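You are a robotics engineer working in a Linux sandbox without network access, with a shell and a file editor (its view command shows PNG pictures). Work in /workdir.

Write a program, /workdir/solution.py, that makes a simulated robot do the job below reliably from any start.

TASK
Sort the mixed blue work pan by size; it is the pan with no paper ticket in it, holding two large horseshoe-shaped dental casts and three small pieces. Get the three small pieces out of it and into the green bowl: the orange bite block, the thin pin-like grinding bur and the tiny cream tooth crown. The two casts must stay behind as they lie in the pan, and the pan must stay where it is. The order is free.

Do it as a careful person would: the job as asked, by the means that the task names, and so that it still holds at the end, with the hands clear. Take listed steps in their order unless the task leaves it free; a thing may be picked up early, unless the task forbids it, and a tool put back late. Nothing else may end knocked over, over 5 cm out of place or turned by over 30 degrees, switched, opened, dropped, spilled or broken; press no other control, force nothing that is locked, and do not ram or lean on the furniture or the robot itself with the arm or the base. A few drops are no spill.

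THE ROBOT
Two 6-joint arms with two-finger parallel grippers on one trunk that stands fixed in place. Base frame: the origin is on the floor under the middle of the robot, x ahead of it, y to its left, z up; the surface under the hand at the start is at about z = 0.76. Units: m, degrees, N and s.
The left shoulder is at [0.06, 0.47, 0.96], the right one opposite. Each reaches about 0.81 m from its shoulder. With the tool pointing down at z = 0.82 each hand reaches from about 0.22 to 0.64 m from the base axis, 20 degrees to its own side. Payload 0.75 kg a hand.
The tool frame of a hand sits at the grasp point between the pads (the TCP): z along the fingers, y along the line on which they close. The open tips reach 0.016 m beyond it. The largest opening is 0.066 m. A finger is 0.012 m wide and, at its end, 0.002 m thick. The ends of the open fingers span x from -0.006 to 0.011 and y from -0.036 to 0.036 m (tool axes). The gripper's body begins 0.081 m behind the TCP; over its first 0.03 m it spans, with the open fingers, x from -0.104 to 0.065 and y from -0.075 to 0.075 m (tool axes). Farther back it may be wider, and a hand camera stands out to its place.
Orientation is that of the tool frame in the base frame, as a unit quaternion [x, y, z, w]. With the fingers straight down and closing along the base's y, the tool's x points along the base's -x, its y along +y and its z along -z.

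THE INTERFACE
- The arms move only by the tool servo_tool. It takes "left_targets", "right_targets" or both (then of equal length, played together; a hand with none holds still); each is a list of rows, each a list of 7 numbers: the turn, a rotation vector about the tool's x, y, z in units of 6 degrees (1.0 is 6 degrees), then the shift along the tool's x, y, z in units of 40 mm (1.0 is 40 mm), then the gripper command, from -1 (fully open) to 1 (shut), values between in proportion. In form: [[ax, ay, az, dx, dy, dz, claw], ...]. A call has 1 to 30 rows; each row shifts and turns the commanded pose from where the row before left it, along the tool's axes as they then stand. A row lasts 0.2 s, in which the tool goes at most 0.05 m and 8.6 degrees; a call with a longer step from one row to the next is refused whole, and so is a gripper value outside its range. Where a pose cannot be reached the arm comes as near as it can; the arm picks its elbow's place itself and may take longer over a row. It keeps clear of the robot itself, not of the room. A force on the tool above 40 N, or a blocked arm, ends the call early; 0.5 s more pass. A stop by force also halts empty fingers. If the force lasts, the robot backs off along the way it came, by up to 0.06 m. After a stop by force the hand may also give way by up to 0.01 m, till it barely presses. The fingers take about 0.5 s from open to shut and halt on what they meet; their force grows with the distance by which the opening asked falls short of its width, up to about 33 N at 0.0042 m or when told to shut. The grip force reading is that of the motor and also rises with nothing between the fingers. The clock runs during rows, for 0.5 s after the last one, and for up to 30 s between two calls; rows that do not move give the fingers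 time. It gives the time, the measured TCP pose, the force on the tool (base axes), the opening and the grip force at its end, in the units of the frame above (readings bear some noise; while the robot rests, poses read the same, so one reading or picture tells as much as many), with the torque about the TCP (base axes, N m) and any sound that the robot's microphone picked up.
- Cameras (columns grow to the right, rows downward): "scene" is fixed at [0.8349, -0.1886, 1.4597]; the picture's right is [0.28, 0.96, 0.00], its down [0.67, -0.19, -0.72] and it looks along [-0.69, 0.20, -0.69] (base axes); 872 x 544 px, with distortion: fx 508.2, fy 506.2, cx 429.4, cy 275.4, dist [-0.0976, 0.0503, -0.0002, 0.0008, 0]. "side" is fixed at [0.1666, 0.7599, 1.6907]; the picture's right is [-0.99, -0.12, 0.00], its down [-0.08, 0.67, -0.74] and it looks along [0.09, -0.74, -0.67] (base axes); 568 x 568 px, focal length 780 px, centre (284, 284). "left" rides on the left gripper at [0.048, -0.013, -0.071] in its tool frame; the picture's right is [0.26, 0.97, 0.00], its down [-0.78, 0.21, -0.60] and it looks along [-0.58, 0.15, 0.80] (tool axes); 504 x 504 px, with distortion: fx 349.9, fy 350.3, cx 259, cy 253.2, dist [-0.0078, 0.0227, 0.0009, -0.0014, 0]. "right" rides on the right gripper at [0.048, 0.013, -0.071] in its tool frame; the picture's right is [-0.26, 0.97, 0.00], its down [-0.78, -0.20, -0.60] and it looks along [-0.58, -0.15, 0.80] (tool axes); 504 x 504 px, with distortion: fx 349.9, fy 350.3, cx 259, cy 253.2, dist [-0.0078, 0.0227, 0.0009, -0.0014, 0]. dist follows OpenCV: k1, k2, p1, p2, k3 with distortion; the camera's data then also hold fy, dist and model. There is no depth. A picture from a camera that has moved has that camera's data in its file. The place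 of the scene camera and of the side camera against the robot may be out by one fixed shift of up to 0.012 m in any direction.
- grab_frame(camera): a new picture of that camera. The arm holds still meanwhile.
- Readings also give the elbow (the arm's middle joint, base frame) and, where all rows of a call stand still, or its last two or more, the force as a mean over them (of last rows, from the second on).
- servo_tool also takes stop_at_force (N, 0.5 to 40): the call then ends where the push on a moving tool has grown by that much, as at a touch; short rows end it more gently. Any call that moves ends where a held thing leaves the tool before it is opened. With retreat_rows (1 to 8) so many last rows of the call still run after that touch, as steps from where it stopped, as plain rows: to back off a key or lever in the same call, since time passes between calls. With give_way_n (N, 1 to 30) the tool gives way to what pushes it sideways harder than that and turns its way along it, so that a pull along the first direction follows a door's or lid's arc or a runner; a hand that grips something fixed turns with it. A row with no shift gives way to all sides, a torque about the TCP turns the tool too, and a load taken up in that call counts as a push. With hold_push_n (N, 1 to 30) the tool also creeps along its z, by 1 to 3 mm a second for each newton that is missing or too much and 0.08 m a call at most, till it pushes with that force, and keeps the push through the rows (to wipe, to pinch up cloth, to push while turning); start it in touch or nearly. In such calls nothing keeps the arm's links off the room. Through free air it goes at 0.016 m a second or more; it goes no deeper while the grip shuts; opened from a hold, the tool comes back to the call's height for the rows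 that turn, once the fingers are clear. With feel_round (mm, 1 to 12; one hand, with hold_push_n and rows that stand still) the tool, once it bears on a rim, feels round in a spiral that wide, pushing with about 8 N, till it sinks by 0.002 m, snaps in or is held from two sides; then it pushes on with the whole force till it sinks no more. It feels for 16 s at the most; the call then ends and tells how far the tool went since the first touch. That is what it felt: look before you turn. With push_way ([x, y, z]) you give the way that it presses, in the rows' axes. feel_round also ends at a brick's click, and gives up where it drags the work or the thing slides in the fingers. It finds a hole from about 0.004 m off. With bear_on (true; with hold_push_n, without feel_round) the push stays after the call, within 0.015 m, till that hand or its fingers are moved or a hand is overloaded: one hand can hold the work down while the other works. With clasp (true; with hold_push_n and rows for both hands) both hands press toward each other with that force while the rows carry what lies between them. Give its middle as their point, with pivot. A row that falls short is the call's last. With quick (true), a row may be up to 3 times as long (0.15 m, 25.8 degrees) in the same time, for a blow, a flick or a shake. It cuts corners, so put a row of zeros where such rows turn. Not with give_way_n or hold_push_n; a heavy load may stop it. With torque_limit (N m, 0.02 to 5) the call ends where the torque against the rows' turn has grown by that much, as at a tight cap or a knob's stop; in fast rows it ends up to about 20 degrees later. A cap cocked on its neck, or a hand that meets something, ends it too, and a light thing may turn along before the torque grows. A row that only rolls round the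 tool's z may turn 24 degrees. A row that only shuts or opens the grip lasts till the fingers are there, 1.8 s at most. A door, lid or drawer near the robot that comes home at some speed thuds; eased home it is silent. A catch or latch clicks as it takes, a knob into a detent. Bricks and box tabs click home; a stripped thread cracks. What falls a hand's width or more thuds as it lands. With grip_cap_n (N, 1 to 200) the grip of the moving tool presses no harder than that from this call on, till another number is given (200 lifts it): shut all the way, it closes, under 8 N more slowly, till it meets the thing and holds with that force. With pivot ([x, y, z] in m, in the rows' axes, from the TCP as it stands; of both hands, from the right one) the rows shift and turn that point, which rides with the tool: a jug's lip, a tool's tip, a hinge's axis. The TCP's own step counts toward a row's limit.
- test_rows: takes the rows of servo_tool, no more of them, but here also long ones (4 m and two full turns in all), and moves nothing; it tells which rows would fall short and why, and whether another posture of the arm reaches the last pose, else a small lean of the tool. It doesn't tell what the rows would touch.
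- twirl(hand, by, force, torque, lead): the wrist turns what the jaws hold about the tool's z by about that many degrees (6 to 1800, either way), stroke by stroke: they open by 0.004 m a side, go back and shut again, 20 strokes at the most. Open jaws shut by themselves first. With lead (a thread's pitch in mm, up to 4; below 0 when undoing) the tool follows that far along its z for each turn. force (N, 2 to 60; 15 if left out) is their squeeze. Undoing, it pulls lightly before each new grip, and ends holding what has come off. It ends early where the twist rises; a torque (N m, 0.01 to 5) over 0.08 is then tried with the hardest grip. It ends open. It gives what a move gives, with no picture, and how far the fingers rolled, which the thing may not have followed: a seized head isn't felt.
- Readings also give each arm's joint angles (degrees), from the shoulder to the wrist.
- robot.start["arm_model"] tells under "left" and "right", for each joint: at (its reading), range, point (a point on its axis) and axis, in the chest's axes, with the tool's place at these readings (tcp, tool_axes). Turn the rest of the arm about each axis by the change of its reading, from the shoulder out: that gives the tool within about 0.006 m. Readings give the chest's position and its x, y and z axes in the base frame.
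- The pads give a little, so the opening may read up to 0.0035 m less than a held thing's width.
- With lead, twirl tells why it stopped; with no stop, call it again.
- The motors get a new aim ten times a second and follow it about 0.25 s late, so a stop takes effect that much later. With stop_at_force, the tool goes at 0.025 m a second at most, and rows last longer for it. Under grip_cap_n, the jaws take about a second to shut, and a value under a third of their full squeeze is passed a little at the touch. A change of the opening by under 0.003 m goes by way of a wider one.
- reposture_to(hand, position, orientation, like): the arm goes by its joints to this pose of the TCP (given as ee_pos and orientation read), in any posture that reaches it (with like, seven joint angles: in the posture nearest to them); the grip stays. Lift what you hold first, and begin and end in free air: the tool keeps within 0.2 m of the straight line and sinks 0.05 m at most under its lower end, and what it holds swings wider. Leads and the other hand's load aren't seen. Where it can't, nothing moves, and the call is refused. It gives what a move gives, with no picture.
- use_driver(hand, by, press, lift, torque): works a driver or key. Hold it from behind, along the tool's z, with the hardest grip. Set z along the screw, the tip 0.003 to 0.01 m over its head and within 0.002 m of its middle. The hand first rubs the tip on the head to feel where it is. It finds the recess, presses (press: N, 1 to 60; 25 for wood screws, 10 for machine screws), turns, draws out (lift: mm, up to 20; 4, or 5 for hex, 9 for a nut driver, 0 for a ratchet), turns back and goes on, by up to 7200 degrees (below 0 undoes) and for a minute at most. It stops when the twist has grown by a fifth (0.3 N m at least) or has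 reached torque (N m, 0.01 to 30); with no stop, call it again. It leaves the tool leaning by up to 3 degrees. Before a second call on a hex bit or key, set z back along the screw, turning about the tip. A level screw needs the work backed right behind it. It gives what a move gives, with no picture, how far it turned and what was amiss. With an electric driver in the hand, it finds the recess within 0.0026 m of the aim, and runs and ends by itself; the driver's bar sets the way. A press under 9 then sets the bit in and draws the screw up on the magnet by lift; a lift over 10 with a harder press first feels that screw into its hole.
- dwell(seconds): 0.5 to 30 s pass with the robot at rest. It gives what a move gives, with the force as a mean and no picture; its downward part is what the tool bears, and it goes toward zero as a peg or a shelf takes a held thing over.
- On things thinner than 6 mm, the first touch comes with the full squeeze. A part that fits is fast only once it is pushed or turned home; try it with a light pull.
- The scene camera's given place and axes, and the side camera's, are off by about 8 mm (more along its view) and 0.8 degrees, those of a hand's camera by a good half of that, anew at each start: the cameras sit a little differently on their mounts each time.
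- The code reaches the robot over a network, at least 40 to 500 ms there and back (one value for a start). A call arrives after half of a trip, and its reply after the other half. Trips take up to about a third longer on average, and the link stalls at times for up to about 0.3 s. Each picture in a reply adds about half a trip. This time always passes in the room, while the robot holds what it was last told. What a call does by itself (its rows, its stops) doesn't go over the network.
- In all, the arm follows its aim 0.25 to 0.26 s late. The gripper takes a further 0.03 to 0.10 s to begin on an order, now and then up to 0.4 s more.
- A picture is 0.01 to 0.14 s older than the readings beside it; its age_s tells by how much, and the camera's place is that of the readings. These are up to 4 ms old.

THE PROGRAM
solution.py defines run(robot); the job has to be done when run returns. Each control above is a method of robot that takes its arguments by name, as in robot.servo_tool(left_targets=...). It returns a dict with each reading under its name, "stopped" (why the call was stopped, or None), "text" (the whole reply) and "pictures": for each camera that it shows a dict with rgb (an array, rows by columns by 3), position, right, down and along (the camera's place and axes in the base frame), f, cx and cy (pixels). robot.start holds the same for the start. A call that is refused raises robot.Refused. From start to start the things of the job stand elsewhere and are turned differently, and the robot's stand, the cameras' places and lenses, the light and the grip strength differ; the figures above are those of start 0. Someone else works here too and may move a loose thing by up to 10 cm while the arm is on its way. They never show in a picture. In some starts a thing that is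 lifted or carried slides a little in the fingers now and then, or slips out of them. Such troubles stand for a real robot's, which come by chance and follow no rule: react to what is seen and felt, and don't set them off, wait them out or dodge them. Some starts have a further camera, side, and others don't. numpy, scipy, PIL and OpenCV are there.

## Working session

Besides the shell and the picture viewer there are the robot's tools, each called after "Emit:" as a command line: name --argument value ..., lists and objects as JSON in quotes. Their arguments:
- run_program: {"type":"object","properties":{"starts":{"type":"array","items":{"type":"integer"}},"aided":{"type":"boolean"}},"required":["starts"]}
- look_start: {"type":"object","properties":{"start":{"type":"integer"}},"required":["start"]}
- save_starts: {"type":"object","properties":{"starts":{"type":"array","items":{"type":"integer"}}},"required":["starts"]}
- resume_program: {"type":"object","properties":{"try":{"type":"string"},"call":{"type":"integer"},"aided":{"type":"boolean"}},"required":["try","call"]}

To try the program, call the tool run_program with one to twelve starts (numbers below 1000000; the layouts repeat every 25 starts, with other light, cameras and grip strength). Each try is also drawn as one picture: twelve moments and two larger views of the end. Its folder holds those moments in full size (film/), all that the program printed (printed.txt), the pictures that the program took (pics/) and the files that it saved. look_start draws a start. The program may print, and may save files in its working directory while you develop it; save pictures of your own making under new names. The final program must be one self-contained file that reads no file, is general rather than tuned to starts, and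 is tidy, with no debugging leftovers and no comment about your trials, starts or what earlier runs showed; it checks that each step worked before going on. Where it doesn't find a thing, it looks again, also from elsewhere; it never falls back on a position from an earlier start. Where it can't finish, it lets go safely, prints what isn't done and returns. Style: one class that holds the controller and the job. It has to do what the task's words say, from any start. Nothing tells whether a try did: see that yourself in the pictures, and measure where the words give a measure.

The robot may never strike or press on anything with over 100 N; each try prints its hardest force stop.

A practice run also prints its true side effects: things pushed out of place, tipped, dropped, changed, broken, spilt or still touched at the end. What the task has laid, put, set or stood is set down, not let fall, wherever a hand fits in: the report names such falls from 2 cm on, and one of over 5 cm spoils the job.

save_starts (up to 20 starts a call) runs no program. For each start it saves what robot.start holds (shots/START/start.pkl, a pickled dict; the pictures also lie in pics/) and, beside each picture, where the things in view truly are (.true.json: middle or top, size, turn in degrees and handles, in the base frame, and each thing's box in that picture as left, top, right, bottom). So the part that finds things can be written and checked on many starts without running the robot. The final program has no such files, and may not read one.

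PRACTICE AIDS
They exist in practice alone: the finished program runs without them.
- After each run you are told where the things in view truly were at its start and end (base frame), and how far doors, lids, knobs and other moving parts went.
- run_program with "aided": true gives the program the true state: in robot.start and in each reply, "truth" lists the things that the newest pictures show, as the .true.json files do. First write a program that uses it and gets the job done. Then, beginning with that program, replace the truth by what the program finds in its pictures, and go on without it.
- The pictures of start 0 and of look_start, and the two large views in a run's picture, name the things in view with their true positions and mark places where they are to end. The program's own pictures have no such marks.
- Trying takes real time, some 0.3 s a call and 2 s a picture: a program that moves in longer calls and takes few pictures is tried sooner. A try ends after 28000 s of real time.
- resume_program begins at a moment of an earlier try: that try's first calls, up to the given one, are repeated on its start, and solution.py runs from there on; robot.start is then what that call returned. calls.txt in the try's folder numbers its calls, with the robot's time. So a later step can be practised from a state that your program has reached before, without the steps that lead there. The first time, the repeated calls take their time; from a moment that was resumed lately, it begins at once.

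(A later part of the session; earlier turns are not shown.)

```bash
cd /workdir; cat src/p4_move* src/p5_job*
```

```text
    # ---- Moving ----

    def send(self, hand, rows, **options):
        """Play the rows; returns why they were stopped, if they were."""
        claw = float(np.clip(1 - 2 * self.arms[hand].opening / FULL_OPENING, -1, 1))
        rows = [[float(value) for value in row] + [claw] for row in rows]
        for first in range(0, len(rows), 30):
            self.reading = self.robot.servo_tool(**{hand + "_targets": rows[first:first + 30]}, **options)
            if self.reading["stopped"]:
                return self.reading["stopped"]
        return None

    def rows_through(self, hand, commands):
        """The rows that take the commanded pose through these sets of joint angles."""
        poses, rows = [self.forward(hand, joints)[0] for joints in commands], []
        for before, after in zip(poses, poses[1:]):
            change = inv(before) @ after
            turn, shift = turn_of(change), change[:3, 3]
            parts = 1 + int(max(norm(shift) / 0.045, np.degrees(norm(turn)) / 8))
            for i in range(parts):
                along = frame(turn * i / parts)[:3, :3].T @ shift
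                rows.append(np.r_[np.degrees(turn) / 6, along / 0.04] / parts)
        return rows + [np.zeros(6)]

    def move(self, hand, *targets, step=0.02):
        """Lead the tips in straight lines through these poses; returns why it stopped, if it did.

        Friction holds each joint still within a band round its command, so the command of a joint
        that turns back first jumps across that band, which is learnt from how the moves end."""
        arm, error = self.arms[hand], self.state[STATE[hand + " arm"]]
        joints = self.read_joints(hand)
        here = self.tips(hand)
        to_tool = inv(here) @ self.forward(hand, joints + error)[0]
        slack, way = arm.slack, np.zeros(6)
        commands, run = [joints + SAG + slack], np.zeros(6)
        for target in targets:
            turn, shift = turn_of(inv(here) @ target), target[:3, 3] - here[:3, 3]
            parts = 1 + int(max(norm(shift) / step, np.degrees(norm(turn)) / (300 * step)))
            for share in np.arange(1, parts + 1) / parts:
                pose = placed(here @ frame(turn * share), here[:3, 3] + share * shift)
                pose = self.leaned(hand, pose, MOST_STRETCH + 0.01)
                wanted = self.inverse(hand, pose @ to_tool, joints + error) - error
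                moving = abs(wanted - joints) > np.radians(0.04)
                turning = moving & (np.sign(wanted - joints) != way)
                way = np.where(moving, np.sign(wanted - joints), way)
                run = np.where(turning, 0, run) + abs(wanted - joints)
                slack = np.where(moving, way * arm.band, slack)
                if turning.any() and share * parts < 1.5:
                    commands.append(joints + SAG + slack)
                joints = wanted
                commands.append(joints + SAG + slack)
            here = pose

        stopped = self.send(hand, self.rows_through(hand, commands))
        if stopped:
            arm.slack = -SAG
            return stopped
        short = joints - self.read_joints(hand)
        lesson = short * (run > np.radians(0.15)) * (abs(short).max() < np.radians(3))
        arm.band = np.clip(arm.band + 0.15 * way * lesson, 0.7 * DEAD_BAND, DEAD_BAND + np.radians(0.3))
        arm.slack = slack + short - np.where(abs(lesson) > np.radians(0.8), 0.7, 0.35) * lesson
        return None

    def go(self, hand, *targets, step=0.02, within=0.004):
        """Move through the poses and correct until the tips are at the last one; True if they are.
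        It gives up where the piece slips out or something is in the way."""
        for attempt in range(5):
            before = self.tips(hand)[:3, 3]
            stopped = self.move(hand, *targets, step=step)
            tips = self.tips(hand)[:3, 3]
            error = norm(tips - targets[-1][:3, 3])
            if not self.still_holds(hand) or (attempt and error > 0.012 and norm(tips - before) < 0.005):
                return False
            if stopped:
                ends = [target[:3, 3] for target in targets]
                detours = [norm(tips - a) + norm(b - tips) - norm(b - a) for a, b in zip(ends, ends[1:])]
                if detours and min(detours) < 0.01:
                    targets = targets[1 + int(np.argmin(detours)):]
                step = min(step, 0.01)
            elif error < within:
                return True
            else:
                targets = targets[-1:]
        return error < 2 * within

    def creep(self, hand, sideways, down, slack):
        """A small, exact step in which the shoulder takes the tips down and the wrist takes them
        sideways. The commands first go to the given places within the joints' friction bands."""
        arm, joints = self.arms[hand], self.read_joints(hand)
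        tool, jacobian = self.forward(hand, joints + self.state[STATE[hand + " arm"]])
        effect = jacobian[:3] + np.cross(jacobian[3:].T, tool[:3, :3] @ TIP).T
        change = np.zeros(6)
        change[1] = -down / effect[2, 1]
        change[3:5] = np.linalg.solve(effect[:2, 3:5], sideways - effect[:2, 1] * change[1])
        commands = [joints + SAG + arm.slack, joints + change + SAG + slack]
        stopped = self.send(hand, self.rows_through(hand, commands))
        arm.slack = -SAG if stopped else slack + joints + change - self.read_joints(hand)
        return stopped

    def lower(self, hand, target, beyond=0.0):
        """Creep down to the target, or that much beyond it; True if the tips met something first."""
        arm = self.arms[hand]
        slack = np.r_[0, 0.85 * arm.band[1], 0, arm.slack[3:]]
        held_back, free_force = 0.0, None
        for count in range(30):
            tips = self.tips(hand)[:3, 3]
            sideways, height = target[:2, 3] - tips[:2], tips[2] - target[2, 3]
            step = min(max(0.6 * (height - 0.002), 0.0015), height + beyond)
            if count < 3 and norm(sideways) > 0.0015 + 0.2 * max(height, 0):
                step = 0.0
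            elif step < 0.0007:
                return False
            if self.creep(hand, 0.7 * sideways * (held_back < 0.0015), step, slack):
                return True
            slack = arm.slack.copy()
            sunk, force = tips[2] - self.tips(hand)[2, 3], self.reading[hand + "_ft_force"][2]
            held_back = max(0.0, held_back + step - sunk)
            if sunk > 0.0007 or free_force is None:
                held_back, free_force = min(held_back, 0.001), max(force, 3.0)
            elif held_back > 0.007 or (held_back > 0.002 and force > free_force + 3):
                return True
        return False

    def grip(self, hand, opening, force=200):
        """Set the fingers and wait for them."""
        self.arms[hand].opening = opening
        self.send(hand, [np.zeros(6)] * (5 if opening == 0 else 3), grip_cap_n=force)

    # ---- Choosing poses ----

    @staticmethod
    def gripper_points(hand, opening):
        """Points on the lower faces of the gripper, counted from the point between its tips, and on
        the line from there to its camera. The first twelve are the corners of the tips."""
        points = [(x * (0.005 + 0.025 * up) + 0.004 * (1 - up), side * (opening / 2 + 0.002 * out + 0.04 * up * out),
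                   TIP[2] - 0.096 * up)
                  for up in np.linspace(0, 1, 13) for x in (-1, 0, 1) for side in (-1, 1) for out in (0, 1)]
        camera = np.array([0.048, 0.013 if hand == "right" else -0.013, -0.071])
        points += list(np.linspace(TIP, camera, 8)[3:])
        points += product((0.042, 0.052, 0.062), camera[1] + np.array([-0.014, 0, 0.014]), (-0.062, -0.081))
        points += product(np.linspace(-0.03, 0.03, 5), np.linspace(-0.075, 0.075, 11), [-0.081])
        points += product(np.linspace(-0.104, -0.04, 6), np.linspace(-0.04, 0.04, 5), [-0.085])
        return np.array(points) - TIP

    def clearance(self, points, name):
        """The distance of each point from the pan's walls, the bowl's wall and the casts. The other
        pieces count too, but as they may be brushed, with some millimetres added."""
        def distance(beside, above):
            return np.hypot(beside.clip(0), above.clip(0)) + np.maximum(beside, above).clip(None, 0)

        x, y, z = np.moveaxis(apply(inv(self.frame_of("pan", self.state)), points), -1, 0)
        wall = np.maximum(abs(x) - PAN_IN, abs(y) - PAN_FLOOR_END)
        nearest = distance(np.maximum(-wall, wall - 0.007), z - pan_wall_height(y))
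        if self.cast_distance is not None:
            rows, columns = self.cast_distance.shape
            beside = self.cast_distance[((y + PLAN_SIZE["pan"][1]) / CELL).astype(int).clip(0, rows - 1),
                                        ((x + PLAN_SIZE["pan"][0]) / CELL).astype(int).clip(0, columns - 1)]
            nearest = np.minimum(nearest, distance(np.where(wall < 0, beside, 1), z - CAST_HEIGHT))
        for other in self.spots.keys() - {name}:
            above = z - PAN_FLOOR - self.spots[other].stance.size[2] - 0.005
            nearest = np.minimum(nearest, 0.005 + distance(self.beside_piece(other, x, y), above))
        x, y, z = np.moveaxis(apply(inv(self.frame_of("bowl", self.state)), points), -1, 0)
        radius = np.hypot(x, y)
        beside = np.maximum(np.interp(z, BOWL_HEIGHTS, BOWL_RADII) - radius, radius - BOWL_RIM)
        return np.minimum(nearest, distance(beside, z - BOWL_HEIGHT))

    def room(self, hand, name, poses, opening):
        """How far the gripper stays from everything else, at a pose of the tips or at several."""
        points = self.gripper_points(hand, opening) @ np.swapaxes(poses[..., :3, :3], -1, -2)
        return self.clearance(points + poses[..., None, :3, 3], name).min(-1)

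    @staticmethod
    def leaning_poses(yaws, yaw_costs, roll):
        """Poses at these yaws with all leans, and for each a cost that favours an upright tool."""
        turn, pitch, lean = np.array(list(product(range(len(yaws)), range(-35, 36, 5), range(-6, 7)))).T
        angles = np.c_[np.asarray(yaws)[turn], np.radians(pitch), np.radians(lean * roll / 2)]
        poses = np.tile(np.eye(4), (len(turn), 1, 1))
        poses[:, :3, :3] = Rotation.from_euler("ZYX", angles).as_matrix() @ DOWN[:3, :3]
        return poses, np.asarray(yaw_costs)[turn] + (pitch / 16) ** 2 + (lean / 2) ** 2

    def best_pose(self, hand, name, poses, costs, opening, ample):
        """Of the poses, the one that best keeps the arm bent and ample room round the gripper, and
        its cost; the cost is infinite if none will do."""
        twist, stretch = abs(self.twist(hand, poses)), self.stretch(hand, poses)
        costs = costs + (twist / 1.8) ** 2 + ((stretch - EASY_STRETCH).clip(0) / 0.03) ** 2
        costs[(stretch > MOST_STRETCH) | (twist > MOST_TWIST)] = np.inf
        order, pose, cost = np.argsort(costs), poses[0], np.inf
        for few in np.array_split(order, len(order) // 500 + 1):
            if costs[few[0]] >= min(cost, 20):
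                break
            room = self.room(hand, name, poses[few], opening)
            totals = np.where(room < LEAST_ROOM, np.inf, costs[few] + ((ample - room).clip(0) / 0.0035) ** 2)
            if totals.min() < cost:
                pose, cost = poses[few[totals.argmin()]], totals.min()
        return pose, cost

    def straddling(self, name, hand, poses, opening, slide):
        """The poses, or one, moved to where the open fingers straddle the piece."""
        piece, poses = PIECES[name], poses.copy()
        height = piece.usual.size[2] / 2
        middle = apply(self.frame_of("pan", self.state), (*self.spots[name].place, PAN_FLOOR + height))
        lowest = (poses[..., 2, :3] @ self.gripper_points(hand, opening)[:12].T).min(-1)
        along = (np.maximum(piece.tips, 0.2 * piece.tips - lowest) - height) / poses[..., 2, 2]
        poses[..., :3, 3] = middle + poses[..., :3, 2] * along[..., None] + slide * unit(poses[..., :3, 0] * (1, 1, 0))
        return poses

    def plan_grasp(self, name, hand):
        """The cheapest way for this hand to take the piece; its cost is infinite if there is none.
        Each try that has failed makes grasps like it dearer."""
        best, spot = SimpleNamespace(cost=np.inf), self.spots.get(name)
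        for way, shift in product(PIECES[name].ways, (0, -1, 1, -2, 2)):
            if not spot or way.cost + shift ** 2 >= best.cost:
                continue
            if way.skew is None:
                yaws, costs = self.state[2] + np.radians(np.arange(0, 360, 15)), np.zeros(24)
            else:
                skews = np.tile(np.linspace(-3, 3, 9), 2)
                yaws = self.state[2] + spot.angle + np.radians(way.angle + way.skew * skews + np.repeat([0, 180], 9))
                costs = skews ** 2
            for yaw in self.arms[hand].missed[name]:
                costs += 3 * (abs(wrapped(yaws - yaw)) < 0.4)
            poses, costs = self.leaning_poses(yaws, costs + way.cost + shift ** 2, way.roll)
            poses = self.straddling(name, hand, poses, way.opening, shift * way.slide)
            pose, cost = self.best_pose(hand, name, poses, costs, way.opening, 0.013)
            if cost < best.cost:
                best = SimpleNamespace(cost=cost, pose=pose, opening=way.opening, slide=shift * way.slide,
                                       angle=self.state[2] + spot.angle)
        return best

    def grasp_pose(self, name, hand, grasp):
        """The planned grasp, at the place where the piece was last seen."""
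        return self.straddling(name, hand, grasp.pose, grasp.opening, grasp.slide)

    def still_suits(self, name, hand, grasp):
        """False if the piece has since been seen to lie so that the planned grasp will not do."""
        pose, turn = self.grasp_pose(name, hand, grasp), self.state[2] + self.spots[name].angle - grasp.angle
        return (norm(pose[:2, 3] - grasp.pose[:2, 3]) < 0.025 and abs(wrapped(2 * turn)) < np.radians(24)
                and self.room(hand, name, pose, grasp.opening) > 0)

    def release_pose(self, name, hand):
        """The pose in which the held piece is just over the bowl's floor, or over what lies there;
        None if the hand cannot get there."""
        bowl, load, tips = self.frame_of("bowl", self.state), self.arms[hand].load, self.tips(hand)
        opening = self.reading[hand + "_grip_width"] + RELEASE_GAP
        support = BOWL_FLOOR + max([PIECES[other].usual.size[2] for other in self.delivered], default=0)
        turns = np.array([0, -0.4, 0.4, -0.8, 0.8, -1.6, 1.6])
        poses, costs = self.leaning_poses(self.yaw_of(tips) + turns, 2 * turns ** 2, 5)
        poses, costs = poses[costs < 6], costs[costs < 6]
        shifts = np.array(list(product(*[(0, -0.005, 0.005, -0.01, 0.01)] * 2, (0, 0.004, 0.009, 0.015, 0.024))))
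        costs = (costs[:, None] + ((shifts / (0.012, 0.012, 0.005)) ** 2).sum(1)).ravel()
        poses, shifts = np.repeat(poses, len(shifts), 0), np.tile(shifts, (len(poses), 1))

        turned = np.vstack([load, self.gripper_points(hand, opening)[:12]]) @ np.swapaxes(poses[:, :3, :3], 1, 2)
        shifts[:, :2] -= turned[:, :len(load), :2].mean(1)
        under = np.interp(norm(turned[..., :2] + shifts[:, None, :2], axis=2), BOWL_RADII, BOWL_HEIGHTS)
        shifts[:, 2] += (np.maximum(under, support) - turned[..., 2]).max(1) + 0.001
        poses[:, :3, 3] = apply(bowl, shifts)
        pose, cost = self.best_pose(hand, name, poses, costs, opening, 0.009)
        return pose if np.isfinite(cost) else None

    @staticmethod
    def yaw_of(pose):
        return np.arctan2(-pose[..., 1, 0], -pose[..., 0, 0])

    def twist(self, hand, pose):
        """How far the wrist is turned at a pose, or at several, from facing away from the shoulder."""
        outwards = pose[..., :2, 3] - self.arms[hand].shoulder[:2]
        return wrapped(self.yaw_of(pose) - np.arctan2(outwards[..., 1], outwards[..., 0]))

    def turning_to(self, hand, target):
        """Poses that lead to the target, turning the way that does not wind up the wrist."""
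        here = self.tips(hand)
        turn = self.twist(hand, target) - self.twist(hand, here)
        if abs(turn) < 2:
            return [target]
        halfway = frame((0, 0, self.yaw_of(here) + turn / 2)) @ DOWN
        return [self.aloft(hand, (here[:3, 3] + target[:3, 3]) / 2, halfway), target]

    def upright(self, pose):
        return frame((0, 0, self.yaw_of(pose))) @ DOWN

    def aloft(self, hand, position, like):
        """A pose in free air, turned like the given one but leaned as far as the reach asks, and
        with no part of the gripper under the position's height."""
        pose = self.leaned(hand, placed(like, position), (EASY_STRETCH + MOST_STRETCH) / 2)
        return raised(pose, -(self.gripper_points(hand, self.arms[hand].opening) @ pose[2, :3]).min())

    def reaches(self, hand, position, like):
        """True if the hand gets to this position in free air without too much lean or twist."""
        pose = self.aloft(hand, position, like)
        return pose[2, 2] < -np.cos(MOST_LEAN) and abs(self.twist(hand, pose)) < MOST_TWIST

    def over_bowl(self, height):
        return apply(self.frame_of("bowl", self.state), (0, 0, height))

    def gate(self, near):
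        """The point over the pan's middle part through which to go to or from a place in it."""
        pan = self.frame_of("pan", self.state)
        x, y, _ = apply(inv(pan), near)
        return apply(pan, (np.clip(x, -0.015, 0.015), np.clip(y, -0.04, 0.03), CARRY_HEIGHT))

    def facing_pan(self, hand):
        """Upright, with the hand's camera looking across the pan and away from the shoulder."""
        pan = self.frame_of("pan", self.state)
        behind = apply(inv(pan), self.arms[hand].shoulder)[0] < 0
        return pan @ frame((0, 0, 0 if behind else np.pi)) @ DOWN

    # ---- The job ----

    def rise(self, hand):
        """Bring the tips up out of the pan or the bowl, if they are down in one."""
        tips = self.tips(hand)
        depth = TABLE + CARRY_HEIGHT - tips[2, 3]
        if depth < 0.012:
            return True
        x, y, z = apply(inv(self.frame_of("pan", self.state)), tips[:3, 3])
        if abs(x) > PAN_OUT or abs(y) > PAN_END:
            return self.go(hand, raised(tips, depth), step=0.015)
        gate = self.aloft(hand, self.gate(tips[:3, 3]), tips)
        return self.go(hand, backed(tips, max(0, HOVER + 0.01 - z)), gate, step=0.015)

    def park(self, hand, inwards=0.0):
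        """Draw the hand back towards the robot, then down and to its own side, turned inwards by this angle."""
        self.rise(hand)
        tips, side = self.tips(hand), self.arms[hand].shoulder[1]
        if hand == self.working_hand:
            back = self.aloft(hand, self.over_bowl(CARRY_HEIGHT + 0.01), self.upright(tips))
            self.working_hand = None
        else:
            back = frame(shift=(-0.04, 0, 0)) @ tips
        self.go(hand, back, placed(back, (*back[:2, 3], TABLE + PARK_HEIGHT)), step=0.03, within=0.015)
        rest = frame((0, 0, -np.sign(side) * inwards), (0.21, 0.72 * side, TABLE + PARK_HEIGHT)) @ DOWN
        self.go(hand, *self.turning_to(hand, rest), step=0.035, within=0.015)

    def find_bench(self):
        """Park the hands and find the pan and the bowl, if need be with the hands' cameras too."""
        views = []
        for inwards in (0, 0.9, 0.4):
            for hand in HANDS:
                self.park(hand, inwards)
                if inwards:
                    views.append(self.grab(hand))
            if self.survey_bench(["pan", "bowl"], views):
                return True
        return False

    def bring(self, hand):
        """Park the other hand, and bring this one over the bowl, where it finds its bearings."""
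        if self.working_hand:
            self.park(self.working_hand)
        self.arms[hand].opening = FULL_OPENING
        self.working_hand = hand
        for _ in range(3):
            entry = self.aloft(hand, self.over_bowl(ENTRY_HEIGHT), self.facing_pan(hand))
            self.go(hand, *self.turning_to(hand, entry), step=0.03, within=0.008)
            self.look(hand)
            if norm(self.over_bowl(ENTRY_HEIGHT) - self.tips(hand)[:3, 3]) < 0.035:
                break

    def fly_to(self, hand, position, like):
        self.rise(hand)
        return self.go(hand, *self.turning_to(hand, self.aloft(hand, position, like)), step=0.025, within=0.006)

    def search_pan(self, hand, name):
        """Look into the pan, from several sides if need be, until the piece is seen. After failed tries
        the search begins from another side."""
        self.rise(hand)
        self.arms[hand].opening = FULL_OPENING
        self.spots.pop(name, None)
        first = len(self.arms[hand].missed[name]) // 2
        for turn, x, y in VIEWPOINTS[first:] + VIEWPOINTS[:first]:
            pan, facing = self.frame_of("pan", self.state), self.facing_pan(hand)
            position, like = apply(pan, (0, y, CARRY_HEIGHT)) - x * facing[:3, 0], frame((0, 0, turn)) @ facing
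            if not self.reaches(hand, position, like):
                continue
            self.fly_to(hand, position, like)
            view = self.look(hand)
            seen = [other for other in PIECES if other not in self.delivered and self.sight(view, other)]
            self.map_casts(view)
            if name in seen:
                return True
        self.disturbed.add(name)
        return False

    def still_holds(self, hand):
        """False if the fingers are meant to hold a piece and do not read as if they did."""
        arm = self.arms[hand]
        if not arm.holds:
            return True
        size, gap = PIECES[arm.holds].usual.size, self.reading[hand + "_grip_width"]
        least = max(0.7 * min(size) - 0.002, 0.00055)
        return self.reading[hand + "_grip_force"] > 1.5 and least < gap < 1.5 * max(size)

    def line_up(self, name, hand, grasp):
        """Bring the open fingers down to just over the piece, by sight; False if it is not there
        or no longer lies so that this grasp will do."""
        self.fly_to(hand, self.gate(grasp.pose[:3, 3]), grasp.pose)
        self.sight(self.look(hand), name)
        if not self.still_suits(name, hand, grasp):
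            return False
        low = PIECES[name].usual.size[2] + 0.007
        self.go(hand, backed(self.grasp_pose(name, hand, grasp), HOVER), step=0.015, within=0.005)
        for attempt in range(4):
            if not (self.sight(self.look(hand), name) and self.still_suits(name, hand, grasp)):
                return False
            target = self.grasp_pose(name, hand, grasp)
            off = norm(target[:2, 3] - self.tips(hand)[:2, 3])
            if attempt and off < 0.005:
                return True
            if off > 0.005:
                self.go(hand, raised(target, low + 0.014), step=0.012)
            if self.lower(hand, raised(target, low)):
                return False
        return False

    def pick(self, name, hand, grasp):
        """Take the piece and lift it off the pan's floor; True if it is in the fingers."""
        piece, arm = PIECES[name], self.arms[hand]
        arm.opening = grasp.opening
        if not self.line_up(name, hand, grasp):
            return False

        target = self.grasp_pose(name, hand, grasp)
        touched = self.lower(hand, target, 0.008 if name == "bur" else 0.0)
        if self.tips(hand)[2, 3] > target[2, 3] + 0.0075 - piece.tips or (name == "bur" and not touched):
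            return False
        self.grip(hand, 0, piece.force)
        self.disturbed.add(name)
        self.loosen("pan", (0.002, 0.002, 0.01))
        arm.holds, arm.taken_at = name, self.tips(hand)
        if not self.still_holds(hand):
            arm.holds = None
            self.grip(hand, grasp.opening)
            return False

        spot = self.spots.pop(name)
        box = np.array(list(product((-0.5, 0.5), (-0.5, 0.5), (0, 1)))) * spot.stance.size
        lying = self.frame_of("pan", self.state) @ frame((0, 0, spot.angle), (*spot.place, PAN_FLOOR))
        arm.load = apply(inv(arm.taken_at) @ lying, box)
        self.go(hand, backed(arm.taken_at, HOVER), step=0.012, within=0.008)
        return self.still_holds(hand)

    def set_down(self, hand, target, leeway=np.inf):
        """Lower the held piece to the target and let go of it; False if it slips out before, or
        if it is held up by more than the leeway."""
        arm = self.arms[hand]
        if self.still_holds(hand):
            self.go(hand, raised(target, 0.015), step=0.015, within=0.005)
        if self.still_holds(hand):
            self.lower(hand, target)
        if not self.still_holds(hand) or self.tips(hand)[2, 3] > target[2, 3] + leeway:
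            return False
        force, arm.holds = PIECES[arm.holds].force, None
        self.grip(hand, self.reading[hand + "_grip_width"] + RELEASE_GAP, force)
        self.go(hand, raised(target, 0.025), step=0.008, within=0.008)
        return True

    def put(self, name, hand):
        """Carry the held piece over to the bowl and set it down there; True if it was let go there."""
        like = self.tips(hand)
        way = (self.gate(like[:3, 3]), self.over_bowl(CARRY_HEIGHT))
        self.go(hand, *(self.aloft(hand, position, like) for position in way), within=0.008)
        for _ in range(5):
            if not self.still_holds(hand):
                return False
            view = self.look(hand)
            fitting, expected = view.support["bowl"]
            in_sight = fitting >= max(8, 0.6 * expected)
            if not in_sight:
                self.survey_bench(["bowl"], [view])
            target = self.release_pose(name, hand)
            if target is None:
                return False
            above = raised(target, TABLE + CARRY_HEIGHT - target[2, 3])
            near = in_sight and norm(above[:3, 3] - self.tips(hand)[:3, 3]) < 0.02
            self.go(hand, *self.turning_to(hand, above))
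            if near:
                self.loosen("bowl", (0.002, 0.002))
                if self.set_down(hand, target, 0.018):
                    return True
                self.rise(hand)
        return False

    def put_back(self, hand):
        """Empty the hand: whatever it still holds goes back to where it was taken."""
        arm = self.arms[hand]
        if arm.holds and self.still_holds(hand):
            self.fly_to(hand, self.gate(arm.taken_at[:3, 3]), arm.taken_at)
            self.go(hand, backed(arm.taken_at, HOVER), step=0.015)
            self.set_down(hand, raised(arm.taken_at, 0.002))
        arm.holds = None

    def in_bowl(self, name, hand):
        """Look down into the bowl; True if the piece is seen there."""
        like = self.upright(self.tips(hand))
        if norm(self.tips(hand)[:2, 3] - self.over_bowl(0)[:2]) > 0.025:
            self.rise(hand)
            self.arms[hand].opening = 0.036
            self.fly_to(hand, self.over_bowl(CARRY_HEIGHT), like)
            self.look(hand)
        self.arms[hand].opening = 0.036
        self.go(hand, self.aloft(hand, self.over_bowl(0.075), like), step=0.015, within=0.008)
        found = self.candidates(self.look(hand), name, "bowl")
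        return "bite block" not in self.delivered and any(spot.margin > 0 for spot in found)

    def serves(self, hand):
        """True if the hand gets to both the pan and the bowl."""
        bowl = self.over_bowl(CARRY_HEIGHT)
        return all(self.reaches(hand, position, self.facing_pan(hand)) for position in (bowl, self.gate(bowl)))

    def transfer(self, name):
        """One try at getting the piece from the pan into the bowl; True if it is there. The other
        hand takes over if it is clearly better placed, or if this one does not see the piece."""
        self.survey_bench(["pan"])
        hand, other = sorted(HANDS, key=lambda hand: hand != self.working_hand)
        if not self.search_pan(hand, name) and self.in_bowl(name, hand):
            return True
        grasp = self.plan_grasp(name, hand)
        if self.serves(other) and not (self.serves(hand) and grasp.cost < self.plan_grasp(name, other).cost + 4):
            hand = other
            self.bring(hand)
            self.search_pan(hand, name)
            grasp = self.plan_grasp(name, hand)
        if not np.isfinite(grasp.cost):
            return False
        if self.pick(name, hand, grasp) and self.put(name, hand):
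            return self.in_bowl(name, hand) or not self.search_pan(hand, name)
        self.put_back(hand)
        self.arms[hand].missed[name].append(self.yaw_of(grasp.pose))
        return False

    def sort(self):
        if not self.find_bench():
            print("The work pan or the green bowl was not found.")
            return
        gate = placed(DOWN, self.gate(self.over_bowl(0)))
        self.bring(min(HANDS, key=lambda hand: self.stretch(hand, gate)))
        for _, name, _ in product(range(ROUNDS), PIECES, range(TRIES)):
            if name not in self.delivered and self.transfer(name):
                self.delivered.append(name)

    def clear_away(self):
        if self.working_hand:
            self.put_back(self.working_hand)
            self.park(self.working_hand)

    def run(self):
        for stage in (self.sort, self.clear_away):
            try:
                stage()
            except self.robot.Refused as refusal:
                print("The robot refused a call:", refusal)
        missing = [name for name in PIECES if name not in self.delivered]
        print("Not seen in the bowl: " + ", ".join(missing) if missing else "All three pieces are in the bowl.")


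def run(robot):
    PanSorter(robot).run()
```

```bash
cd /workdir; cat src/p2_est* src/p3_det*
```

```text
    # ---- Where the pan, the bowl, the cameras and the hands truly are ----

    @staticmethod
    def given_pose(picture):
        axes = np.transpose([picture["right"], picture["down"], picture["along"]])
        return frame(Rotation.from_matrix(axes).as_rotvec(), picture["position"])

    @staticmethod
    def frame_of(thing, state):
        place = state[STATE[thing]]
        return frame((0, 0, place[2] if thing == "pan" else 0), (place[0], place[1], TABLE))

    def make_view(self, camera, picture):
        """A picture with its colour maps and, for a hand's camera, the arm's readings."""
        rgb = cv2.GaussianBlur(picture["rgb"].astype(np.float32), (0, 0), 0.7)
        red, green, blue = cv2.split(rgb)
        blueness = np.maximum(0.96 * blue - (red + green) / 2 - 8, 0) * (blue > green)
        greenness = np.maximum(green - np.maximum(red, blue) - 2, 0)
        view = SimpleNamespace(
            camera=camera, picture=picture, rgb=rgb,
            blueness=np.minimum(blueness, 90) if camera in HANDS else blueness, greenness=greenness,
            blue=np.minimum(blueness / (45 + 0.08 * blue), 1),
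            green=np.minimum(greenness / (green + 30) / 0.14, 1))
        if camera in HANDS:
            view.joints, view.tool = self.read_joints(camera), self.read_pose(camera)
            view.opening = self.reading[camera + "_grip_width"]
        return view

    def grab(self, camera):
        return self.make_view(camera, self.robot.grab_frame(camera=camera)["pictures"][camera])

    def camera_pose(self, view, thing=None, state=None):
        """The view's camera in the frame of "pan", "bowl" or "tool", else in the base frame."""
        state = self.state if state is None else state
        error = state[STATE[view.camera]]
        if view.camera in HANDS:
            pose = frame(error[:3], TIP) @ frame(shift=error[3:] - TIP) @ self.arms[view.camera].mount
            if thing != "tool":
                pose = self.true_pose(view.camera, view.joints, view.tool, state) @ pose
        else:
            pose = self.given_pose(view.picture)
            pose = placed(frame(error[:3]) @ pose, pose[:3, 3] + error[3:])
        return inv(self.frame_of(thing, state)) @ pose if thing in STATE else pose

    def unhidden(self, view, margin=4):
        """A map of the picture: 1 where no finger is in the way."""
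        mask = np.ones_like(view.blue)
        if view.camera in HANDS:
            camera = self.camera_pose(view, "tool")
            outline = np.vstack([(0.021, 0.06, -0.036), (0.021, 0.02, -0.036), FINGER[1:],
                                 (-0.03, 0.008, -0.066), (-0.03, 0.06, -0.066), (0.0, 0.07, -0.05)])
            for side in (-1, 1):
                local = apply(inv(camera), (outline + (0, view.opening / 2, 0)) * (1, side, 1))
                pixels = local[:, :2] / np.maximum(local[:, 2:], 0.004) * view.picture["f"]
                pixels += view.picture["cx"], view.picture["cy"]
                cv2.fillPoly(mask, [pixels.round().astype(np.int32)], 0)
        return cv2.erode(mask, disc(margin))

    def edge_set(self, view, thing, state, points, along, outward, free, image, least, fine=None):
        """Those of the edge points that lie in the picture, with their pixels and normals.
        Across such an edge the image has a step of the least size; the fine image places it."""
        camera = self.camera_pose(view, thing, state)
        pixels = project(view.picture, camera, points)
        normals = outward_normals(view.picture, camera, points, along, outward)
        keep = (points - camera[:3, 3]) @ camera[:3, 2] > 0.025
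        if len(points):
            keep &= sample(free, pixels[None], 0)[0] > 0.99
        return SimpleNamespace(thing=thing, points=points[keep], pixels=pixels[keep],
                               normals=normals[keep], image=image, least=least, fine=fine,
                               outline=fine is not None)

    def pan_edges(self, view, state, free):
        """The pan's outline against its surroundings, and the creases round its floor."""
        eye = self.camera_pose(view, "pan", state)[:3, 3]
        free = free * (cv2.dilate(cv2.erode(view.green, disc(2)), disc(7)) < 0.5)
        spacing = 0.006 if view.camera in HANDS else 0.011
        top, low, floor = PAN_HEIGHT, PAN_LIP_HEIGHT, PAN_FLOOR
        outline = [((-PAN_RIM, PAN_END, top), (PAN_RIM, PAN_END, top)),
                   ((-PAN_RIM, PAN_LIP, low), (PAN_RIM, PAN_LIP, low))]
        creases = [((-PAN_IN, PAN_FLOOR_END, floor), (PAN_IN, PAN_FLOOR_END, floor))]
        for s in (-1, 1):
            outline += [((s * PAN_RIM, PAN_SLOPE, top), (s * PAN_RIM, PAN_END, top)),
                        ((s * PAN_OUT, PAN_SLOPE, top), (s * PAN_OUT, -PAN_END, low))]
            creases += [((s * PAN_IN, -PAN_FLOOR_END, floor), (s * PAN_IN, PAN_FLOOR_END, floor))]
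            if view.camera not in HANDS:
                outline += [((s * PAN_OUT, -PAN_END, 0), (s * PAN_OUT, PAN_END, 0)),
                            ((-PAN_OUT, s * PAN_END, 0), (PAN_OUT, s * PAN_END, 0))]

        points, along = line_points(outline, spacing, 24)
        across = unit(np.cross(points - eye, along))
        ahead, behind = (np.isfinite(pan_hit(eye, points - eye + s * 0.005 * across, PAN_OUT + 0.0015))
                         for s in (1, -1))
        seen = ahead != behind
        outward = np.where(ahead[:, None], -across, across)
        edges = [self.edge_set(view, "pan", state, points[seen], along[seen], outward[seen], free,
                               view.blue, 0.3, view.blueness)]
        points, along = line_points(creases, spacing)
        seen = pan_hit(eye, points * (0.95, 0.97, 1) - eye, PAN_RIM - 0.003) > 0.999
        return edges + [self.edge_set(view, "pan", state, points[seen], along[seen],
                                      np.cross(points - eye, along)[seen], free, view.rgb, 10)]

    def bowl_edges(self, view, state, free):
        """The part of the bowl's rim that stands out against its surroundings."""
        eye = self.camera_pose(view, "bowl", state)[:3, 3]
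        angles = np.linspace(0, 2 * np.pi, 60, endpoint=False)
        radial = np.c_[np.cos(angles), np.sin(angles), 0 * angles]
        points = BOWL_RIM * radial + (0, 0, BOWL_HEIGHT)
        seen = ((eye - points) * (radial - (0, 0, 0.15))).sum(1) < 0
        return [self.edge_set(view, "bowl", state, points[seen], np.cross([0, 0, 1], radial[seen]),
                              radial[seen], free, view.green, 0.4, view.greenness)]

    def linearise(self, view, edges, state, index):
        """How far each edge point lies outside its pixel, and how that changes with the state."""
        def offsets(x):
            return np.concatenate([
                ((project(view.picture, self.camera_pose(view, e.thing, x), e.points) - e.pixels)
                 * e.normals).sum(1) for e in edges])

        at = offsets(state)
        jacobian = np.zeros((len(at), len(state)))
        for i in index:
            jacobian[:, i] = (offsets(state + 1e-6 * np.eye(len(state))[i]) - at) / 1e-6
        return at, jacobian

    def rough_fit(self, view, edges, index):
        """The likely state that best lays the outlines on the picture, by a random search."""
        edges = [e for e in edges if e.outline and len(e.points)]
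        state = self.state.copy()
        if not edges:
            return state
        root = np.linalg.cholesky(self.covariance[np.ix_(index, index)])
        effect = self.linearise(view, edges, state, index)[1][:, index] @ root
        spread = np.percentile(norm(effect, axis=1), 80)
        if spread < 2.5:
            return state
        reach = int(min(4 * spread, 90))
        mean, shape = np.zeros(len(index)), np.eye(len(index))
        for share in (0.6, 0.5, 0.4, 0.3, 0.2, 0.15):
            width = int(np.clip(share * spread, 3, 16))
            table = np.vstack([step_table(e.image, e.pixels, e.normals, reach, width)
                               for e in edges]).clip(0, 1)
            tries = self.random.multivariate_normal(mean, shape, 2500)
            columns = np.clip((tries @ effect.T).round().astype(int) + reach, 0, 2 * reach)
            score = table[np.arange(len(table)), columns].sum(1) - 0.5 * (tries ** 2).sum(1)
            best = tries[np.argsort(-score)[:100]]
            mean, shape = best.mean(0), 1.3 * np.cov(best.T)
        state[index] += root @ mean
        return state

    @staticmethod
    def match(edges, reach):
        """Move the edge points' pixels onto the edges in the picture; drop those that find none."""
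        offset, size = strongest_step(edges.image, edges.pixels, edges.normals, reach, 3)
        if edges.outline:
            rough = edges.pixels + offset[:, None] * edges.normals
            offset += strongest_step(edges.fine, rough, edges.normals, 3, 2)[0]
        found = size > edges.least
        edges.pixels = (edges.pixels + offset[:, None] * edges.normals)[found]
        edges.points, edges.normals = edges.points[found], edges.normals[found]

    def fit(self, view, things):
        """A Kalman update on the outlines of these things: state, covariance and, for each thing,
        how many of its outline's points fit and how many were in view."""
        free = self.unhidden(view)
        makers = [{"pan": self.pan_edges, "bowl": self.bowl_edges}[thing] for thing in things]
        index = np.concatenate([STATE[part] for part in (view.camera, view.camera + " arm", *things) if part in STATE])
        state = self.rough_fit(view, [e for make in makers for e in make(view, self.state, free)], index)
        prior = information = inv(self.covariance)
        for reach in (12, 7, 4, 4):
            edges = [e for make in makers for e in make(view, state, free)
                     if len(e.points) and (reach < 7 or e.outline)]
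            expected = [len(e.points) for e in edges]
            support = {thing: (0, 0) for thing in things}
            if not edges:
                return self.state, self.covariance, support
            for e in edges:
                self.match(e, reach)
            offsets, jacobian = self.linearise(view, edges, state, index)
            noise, origin = max(0.8, reach / 4), state
            for _ in range(5):
                left = offsets + jacobian @ (state - origin)
                weighted = jacobian.T / (4 * (noise ** 2 + left ** 2))
                information = prior + weighted @ jacobian
                state = state - np.linalg.solve(information, weighted @ left + prior @ (state - self.state))
        fits = np.split(abs(left) < (4 if view.camera in HANDS else 1.5), np.cumsum([len(e.points) for e in edges]))
        for e, fit, count in zip(edges, fits, expected):
            if e.outline:
                support[e.thing] = (fit.sum(), count)
        return state, inv(information), support

    def fit_mount(self, view):
        """Find how the hand's camera sits, from the outline of the dark fingers in all views so far."""
        arm = self.arms[view.camera]
        a, b, c, d, e = FINGER + (0, view.opening / 2, 0)
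        lines = [(b + 0.04 * (a - b), b + 0.6 * (a - b)), (c + 0.1 * (d - c), c + 0.9 * (d - c)),
                 (d + 0.05 * (e - d), d + 0.55 * (e - d))]
        points, along = line_points(lines, 0.003)
        points, along, outward = (np.vstack([x, x * (1, -1, 1)]) for x in (points, along, points - (a + c + e) / 3))
        normals = outward_normals(view.picture, arm.mount, points, along, outward)[:, None]
        image = 2 * view.rgb.max(2) - view.rgb.min(2)
        steps = []
        for shifts in np.array_split(MOUNT_SHIFTS, 4):
            pixels = project(view.picture, arm.mount, points[:, None] - shifts)
            steps.append(np.nan_to_num(sample(image, pixels + 2 * normals) - sample(image, pixels - 2 * normals)))
        steps = np.hstack(steps)
        arm.mount_votes = votes = arm.mount_votes + (steps / (abs(steps) + 60)).sum(0)

        near = norm(MOUNT_SHIFTS - MOUNT_SHIFTS[votes.argmax()], axis=1) < 0.003
        weights = near * (votes - votes.max() + 0.1 * abs(votes.max())).clip(0) ** 2
        shift = weights @ MOUNT_SHIFTS / weights.sum()
        gain = self.covariance[:, STATE[view.camera][3:]] / MOUNT_SPREAD ** 2
        self.state, arm.mount_shift = self.state + gain @ (shift - arm.mount_shift), shift

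    def loosen(self, part, spread):
        """Allow for a change of this much in a part of the state."""
        self.covariance[STATE[part], STATE[part]] += np.square(spread)

    def reset(self, part, value, spread):
        self.state, self.covariance = self.state.copy(), self.covariance.copy()
        self.state[STATE[part]] = value
        self.covariance[STATE[part]] = self.covariance[:, STATE[part]] = 0
        self.loosen(part, spread)

    def guess(self, thing, views):
        """Where the silhouette of the bowl, or of a blue pan that holds something orange, best
        covers its colour in the views; None if no view shows that colour on the bench."""
        if thing == "bowl":
            corners = [(r * np.cos(a), r * np.sin(a), z) for a in np.radians(np.arange(0, 360, 20))
                       for r, z in ((0.03, 0), (BOWL_RADII[2], BOWL_HEIGHTS[2]), (BOWL_RIM, BOWL_HEIGHT))]
        else:
            corners = [(x, y, z) for x in (-PAN_RIM, PAN_RIM) for y in (PAN_LIP, *np.linspace(PAN_SLOPE, PAN_END, 7))
                       for z in (0, pan_wall_height(y))]
        maps, seeds = [], []
        for view in views:
            camera, picture = self.camera_pose(view), view.picture
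            mask = filled(view.green if thing == "bowl" else view.blue)
            orange = np.clip(4 * warmth(view.rgb) - 0.4, 0, 1)
            worth = mask - 0.4 + 5 * mask * orange * (thing == "pan")
            maps.append((picture, camera, (worth * self.unhidden(view))[::2, ::2].astype(np.float32)))
            _, _, stats, middles = cv2.connectedComponentsWithStats(mask)
            for i in 1 + np.argsort(-stats[1:, cv2.CC_STAT_AREA])[:3]:
                pixel = (middles[i] - (picture["cx"], picture["cy"])) / picture["f"]
                ray = camera[:3, :3] @ np.r_[pixel, 1]
                point = camera[:3, 3] + ray * (TABLE + 0.04 - camera[2, 3]) / min(ray[2], -1e-3)
                if stats[i, cv2.CC_STAT_AREA] > 500 and norm(point[:2]) < 0.75:
                    seeds.append(point[:2])

        def score(place):
            points = apply(frame((0, 0, place[2]), (place[0], place[1], TABLE)), corners)
            total = 0
            for picture, camera, worth in maps:
                ahead = points[(points - camera[:3, 3]) @ camera[:3, 2] > 0.03]
                if len(ahead):
                    hull = cv2.convexHull((project(picture, camera, ahead) / 2).round().astype(np.int32))
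                    inside = cv2.fillConvexPoly(np.zeros_like(worth), hull, 1)
                    scale = norm(points.mean(0) - camera[:3, 3]) / picture["f"]
                    total += np.vdot(inside, worth) * min(scale, 0.0015) ** 2
            return total

        def climb(place):
            best = score(place)
            for size in (8, 4, 2, 1):
                steps = size * np.diag([0.003, 0.003, 0.02])[:len(STATE[thing])]
                for _ in range(6):
                    value, near = max(((score(place + s), place + s) for s in (*steps, *-steps)),
                                      key=lambda pair: pair[0])
                    if value <= best:
                        break
                    best, place = value, near
            return best, place[:len(STATE[thing])]

        yaws = [0] if thing == "bowl" else np.radians(np.arange(0, 360, 20))
        starts = sorted((np.r_[seed, yaw] for seed in seeds for yaw in yaws), key=score)[-8:]
        return max(map(climb, starts), key=lambda pair: pair[0])[1] if starts else None

    def locate(self, thing, views):
        """Search the whole bench for the pan or the bowl; True if its outline fits somewhere.
        What is known of its place is kept, unless the outline fits clearly better elsewhere."""
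        before, known = (self.state, self.covariance), self.state[STATE[thing]]

        def fitted(start):
            self.reset(thing, start, BOWL_SPREAD if thing == "bowl" else PAN_SPREAD)
            total = 0
            for view in views:
                state, covariance, support = self.fit(view, [thing])
                fitting, expected = support[thing]
                if fitting >= max(10, 0.3 * expected):
                    self.state, self.covariance, total = state, covariance, total + fitting
            result = SimpleNamespace(total=total, state=self.state, covariance=self.covariance)
            self.state, self.covariance = before
            return result

        guess = self.guess(thing, views)
        if guess is None:
            return False
        best = max(map(fitted, [guess] if thing == "bowl" else [guess, guess + (0, 0, np.pi)]), key=lambda r: r.total)
        moved = True
        if known.any():
            near = fitted(known)
            best = best if best.total > 1.2 * near.total + 5 else near
            moved = (abs(wrapped(best.state[STATE[thing]] - known)) > PAN_SPREAD[:len(known)]).any()
        found = best.total >= (12 if thing == "bowl" else 35)
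        if found and moved:
            self.state, self.covariance = best.state, best.covariance
        return found

    def survey_bench(self, things, views=()):
        """Find these things afresh with the fixed cameras and the given views."""
        cameras = [c for c in FIXED_CAMERAS if c in self.robot.start["pictures"]]
        views = [self.grab(camera) for camera in cameras] + list(views)
        return all([self.locate(thing, views) for thing in things])

    def look(self, hand):
        """Take a picture with the hand's camera and correct the estimates by it. Whatever a view
        from above the rims does not show where it was is searched for."""
        view, arm = self.grab(hand), self.arms[hand]
        if arm.seen_at is None:
            shift = np.zeros((3, len(self.state)))
            shift[:, STATE[hand + " arm"]] = self.forward(hand, view.joints)[1][:3] / TIP_SPREAD
            self.covariance = inv(inv(self.covariance) + shift.T @ shift)
        else:
            self.loosen(hand + " arm", 0.003 + 0.02 * np.minimum(abs(view.joints - arm.seen_at), 0.3))
        arm.seen_at = view.joints

        if view.opening > 0.013 and not arm.holds:
            self.fit_mount(view)
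        self.follow(view)
        lost = [thing for thing, (fitting, expected) in view.support.items() if fitting < 0.5 * expected - 1.5]
        if lost and self.tips(hand)[2, 3] > TABLE + BOWL_HEIGHT:
            self.survey_bench(lost, [view])
            self.follow(view)
        return view

    def follow(self, view):
        """Correct the estimates by a view, allowing for a nudge if that fits it clearly better,
        unless a thing is plainly not where it was. The view keeps how well each thing fits."""
        before = self.covariance.copy()
        state, covariance, support = self.fit(view, ["pan", "bowl"])
        doubtful = [thing for thing, (fitting, expected) in support.items() if fitting < 0.85 * expected - 2]
        if doubtful:
            for thing in doubtful:
                self.loosen(thing, PAN_SPREAD if thing == "pan" else BOWL_SPREAD)
            nudged = self.fit(view, ["pan", "bowl"])
            self.covariance = before
            if sum(nudged[2][thing][0] - support[thing][0] for thing in support) >= 5:
                state, covariance, support = nudged
        if all(expected < 15 or fitting >= 0.4 * expected for fitting, expected in support.values()):
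            self.state, self.covariance = state, covariance
        view.support = support

    # ---- The pieces ----

    def plan_view(self, view, thing, height):
        """The picture laid flat on a level over the floor of the pan or the bowl, with a map of
        where that level is in view."""
        x, y = np.meshgrid(*(np.arange(-half, half, CELL) for half in PLAN_SIZE[thing]))
        points = np.dstack([x, y, 0 * x + height + FLOOR[thing]])
        camera = self.camera_pose(view, thing)
        eye, pixels = camera[:3, 3], project(view.picture, camera, points)
        shown = (sample(self.unhidden(view), pixels, 0) > 0.99) & (unit(points - eye) @ camera[:3, 2] > 0.6)
        if thing == "pan":
            limit = np.array([PAN_IN, PAN_FLOOR_END, 1])
            rays = (points.clip(-limit, limit) - eye).reshape(-1, 3)
            for half_width in (PAN_IN + 0.0005, PAN_RIM):
                shown &= pan_hit(eye, rays, half_width).reshape(x.shape) > 0.999
            shown &= sample(cv2.dilate(cv2.erode(view.green, disc(9)), disc(14)), pixels, 0) < 0.5
            inside = (abs(points) < limit).all(2)
        else:
            inside = np.hypot(x, y) < BOWL_RADII[1]
        rgb = cv2.remap(view.rgb, pixels.astype(np.float32), None, cv2.INTER_LINEAR,
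                        borderMode=cv2.BORDER_REPLICATE)
        return SimpleNamespace(rgb=rgb, shown=shown, inside=inside, places=points[..., :2])

    @staticmethod
    def large_things(plan):
        """A mask for each large patch on the pan's floor that is not blue and, unlike glare, has sharp edges."""
        red, _, blue = cv2.split(plan.rgb)
        around = cv2.morphologyEx(blue, cv2.MORPH_CLOSE, disc(20))
        grey = (red + 5) / (blue + 5)
        mask = (((red > 0.72 * blue) & (blue < 0.88 * around)) | (red > blue + 6)
                | (grey > cv2.morphologyEx(grey, cv2.MORPH_OPEN, disc(20)) + 0.3))
        mask = cv2.morphologyEx(mask.astype(np.uint8), cv2.MORPH_CLOSE, disc(3))
        cores = cv2.morphologyEx(mask * (plan.shown & plan.inside), cv2.MORPH_OPEN, disc(4))
        count, labels, stats, _ = cv2.connectedComponentsWithStats(cores)
        patches = [labels == i for i in range(1, count) if stats[i, cv2.CC_STAT_AREA] * CELL ** 2 > 3e-4]
        sharpness = cv2.morphologyEx(plan.rgb, cv2.MORPH_GRADIENT, disc(3)).max(2)
        edge = cv2.erode(cores, disc(1)) < cores
        return [patch for patch in patches if np.percentile(sharpness[patch & edge], 40) > 14]

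    def beside_piece(self, name, x, y):
        """How far these places in the pan lie outside the piece's footprint."""
        spot = self.spots[name]
        length, width, _ = spot.stance.size
        offset = (x - spot.place[0] + 1j * (y - spot.place[1])) * np.exp(-1j * spot.angle)
        return np.maximum(abs(offset.real) - length / 2, abs(offset.imag) - width / 2)

    def map_casts(self, view):
        """Add the large pale things in this view to the map of what the fingers must avoid."""
        plan = self.plan_view(view, "pan", CAST_HEIGHT / 2)
        if "bite block" in self.spots:
            plan.inside &= self.beside_piece("bite block", *cv2.split(plan.places)) > 0.006
        cast = np.zeros_like(plan.shown)
        for patch in self.large_things(plan):
            if np.median(warmth(plan.rgb[patch])) < 0.28:
                cast |= patch
        self.cast_votes = np.clip(self.cast_votes + 2.0 * cast - plan.shown, -0.5, 1.5) * plan.inside
        self.cast_distance = CELL * cv2.distanceTransform((self.cast_votes <= 0).astype(np.uint8), cv2.DIST_L2, 3)

    def outline_scores(self, name, probes, thing, plans, angles):
        """For each angle and every second cell, how well the piece's outline stands out there.
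        Its probes on the piece are to be paler and greyer than those on the floor beside them; the
        bur, which mirrors what is round it, may also show as a thin line of any colour."""
        layers = []
        for plan in plans:
            red, green, blue = cv2.split(plan.rgb)
            own, other, share = (blue, (red + green) / 2, 0.7) if thing == "pan" else (green, red, 1.0)
            thin = abs(plan.rgb - cv2.medianBlur(plan.rgb.astype(np.uint8), 15)).max(2)
            cues = [share * other - own, 200 * (other + 5) / (own + 5), 1.5 * cv2.GaussianBlur(thin, (0, 0), 1.2)]
            layers.append(np.where(plan.shown, cues, np.nan))
        on_piece = np.min(layers, 0)[[0, 1, 2, 1]]
        on_floor = on_piece.copy()
        on_floor[3] = np.minimum(on_floor[3], 145)
        if thing == "pan" and name != "bite block":
            for patch in self.large_things(plans[-1]):
                on_floor[3, patch] = np.inf
        on_piece, on_floor = shifter(on_piece), shifter(on_floor)

        scores = np.zeros((len(angles), *plans[0].shown[::2, ::2].shape), np.float32)
        for score, angle in zip(scores, angles):
            for probe in probes:
                on, *beside = (np.array(probe) @ frame((0, 0, angle))[:2, :2].T / CELL).round().astype(int)
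                paler, greyer, thinner, grey_enough = on_piece(on) - reduce(np.maximum, map(on_floor, beside))
                if name == "bur":
                    contrast = np.maximum(np.minimum(np.maximum(paler, greyer), grey_enough), thinner).clip(-5)
                else:
                    contrast = np.minimum(paler, grey_enough).clip(-5)
                score += np.where(np.isnan(contrast), 0.25, contrast / (abs(contrast) + 12))
        return scores / len(probes)

    def matches(self, view, name, stance, thing):
        """The places in the pan or the bowl that look most like the piece in this stance: each with its
        angle, its margin over a sure find and whether it also has the piece's own colour. Bright light
        bleaches the block's large face, so the clearer its outline, the less colour is asked of it."""
        plans = [self.plan_view(view, thing, height) for height in stance.levels]
        angles = np.radians([0] if name == "crown" else np.arange(0, 180, 5))
        scores = self.outline_scores(name, stance.probes, thing, plans, angles)
        places, best = plans[0].places[::2, ::2], scores.max(0) * plans[0].inside[::2, ::2]
        found = []
        while best.max() > FAINT and len(found) < 8:
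            merit = best.max()
            distance = norm(places - places[np.unravel_index(best.argmax(), best.shape)], axis=2)
            best[distance < 0.008 + stance.size[0] / 3] = 0
            weights = (scores[:, distance < 0.008] - merit + 0.1).clip(0) ** 2
            place = weights.sum(0) @ places[distance < 0.008] / weights.sum()
            angle = np.angle(weights.sum(1) @ np.exp(2j * angles)) / 2
            points = place + np.array([probe[0] for probe in stance.probes]) @ frame((0, 0, angle))[:2, :2].T
            colours = sample(plans[-1].rgb, (points[None] + PLAN_SIZE[thing]) / CELL, 0)[0]
            red, green, blue = colours.T
            least_orange = 250 * (0.73 - merit) if stance is PIECES[name].usual else 8
            tinted = {"bur": (green - 0.4 * red - 0.6 * blue)[green > red + 10].max(initial=0) > 4,
                      "crown": np.median(warmth(colours)) < 0.35 and np.median(red - 0.6 * blue) > 0,
                      "bite block": np.median(1.5 * green - 0.5 * red - blue) > least_orange}[name]
            found.append(SimpleNamespace(stance=stance, place=place, sure_at=place, angle=angle,
                                         margin=merit - stance.sure, tinted=tinted))
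        return found

    def candidates(self, view, name, thing):
        """The matches of the piece as it usually lies and, once it may have fallen, in any stance."""
        stances = [PIECES[name].usual] + (PIECES[name].fallen if name in self.disturbed else [])
        return [spot for stance in stances for spot in self.matches(view, name, stance, thing)]

    def sight(self, view, name):
        """Note where the view shows the piece in the pan; False if it does not show it. Where and as
        the piece was last seen clearly a faint outline will do, else it must be beyond doubt."""
        known, rated = self.spots.get(name), []
        for spot in self.candidates(view, name, "pan"):
            near = bool(known) and norm(spot.place - known.sure_at) < 0.012
            same = near and spot.stance is known.stance
            if same and spot.margin < 0:
                spot.angle, spot.sure_at = known.angle, known.sure_at
            if same or (spot.tinted and spot.margin > 0):
                rated.append((spot.margin + 0.1 * near + 0.1 * same, spot))
        if rated:
            self.spots[name] = max(rated, key=lambda pair: pair[0])[1]
        return bool(rated)
```

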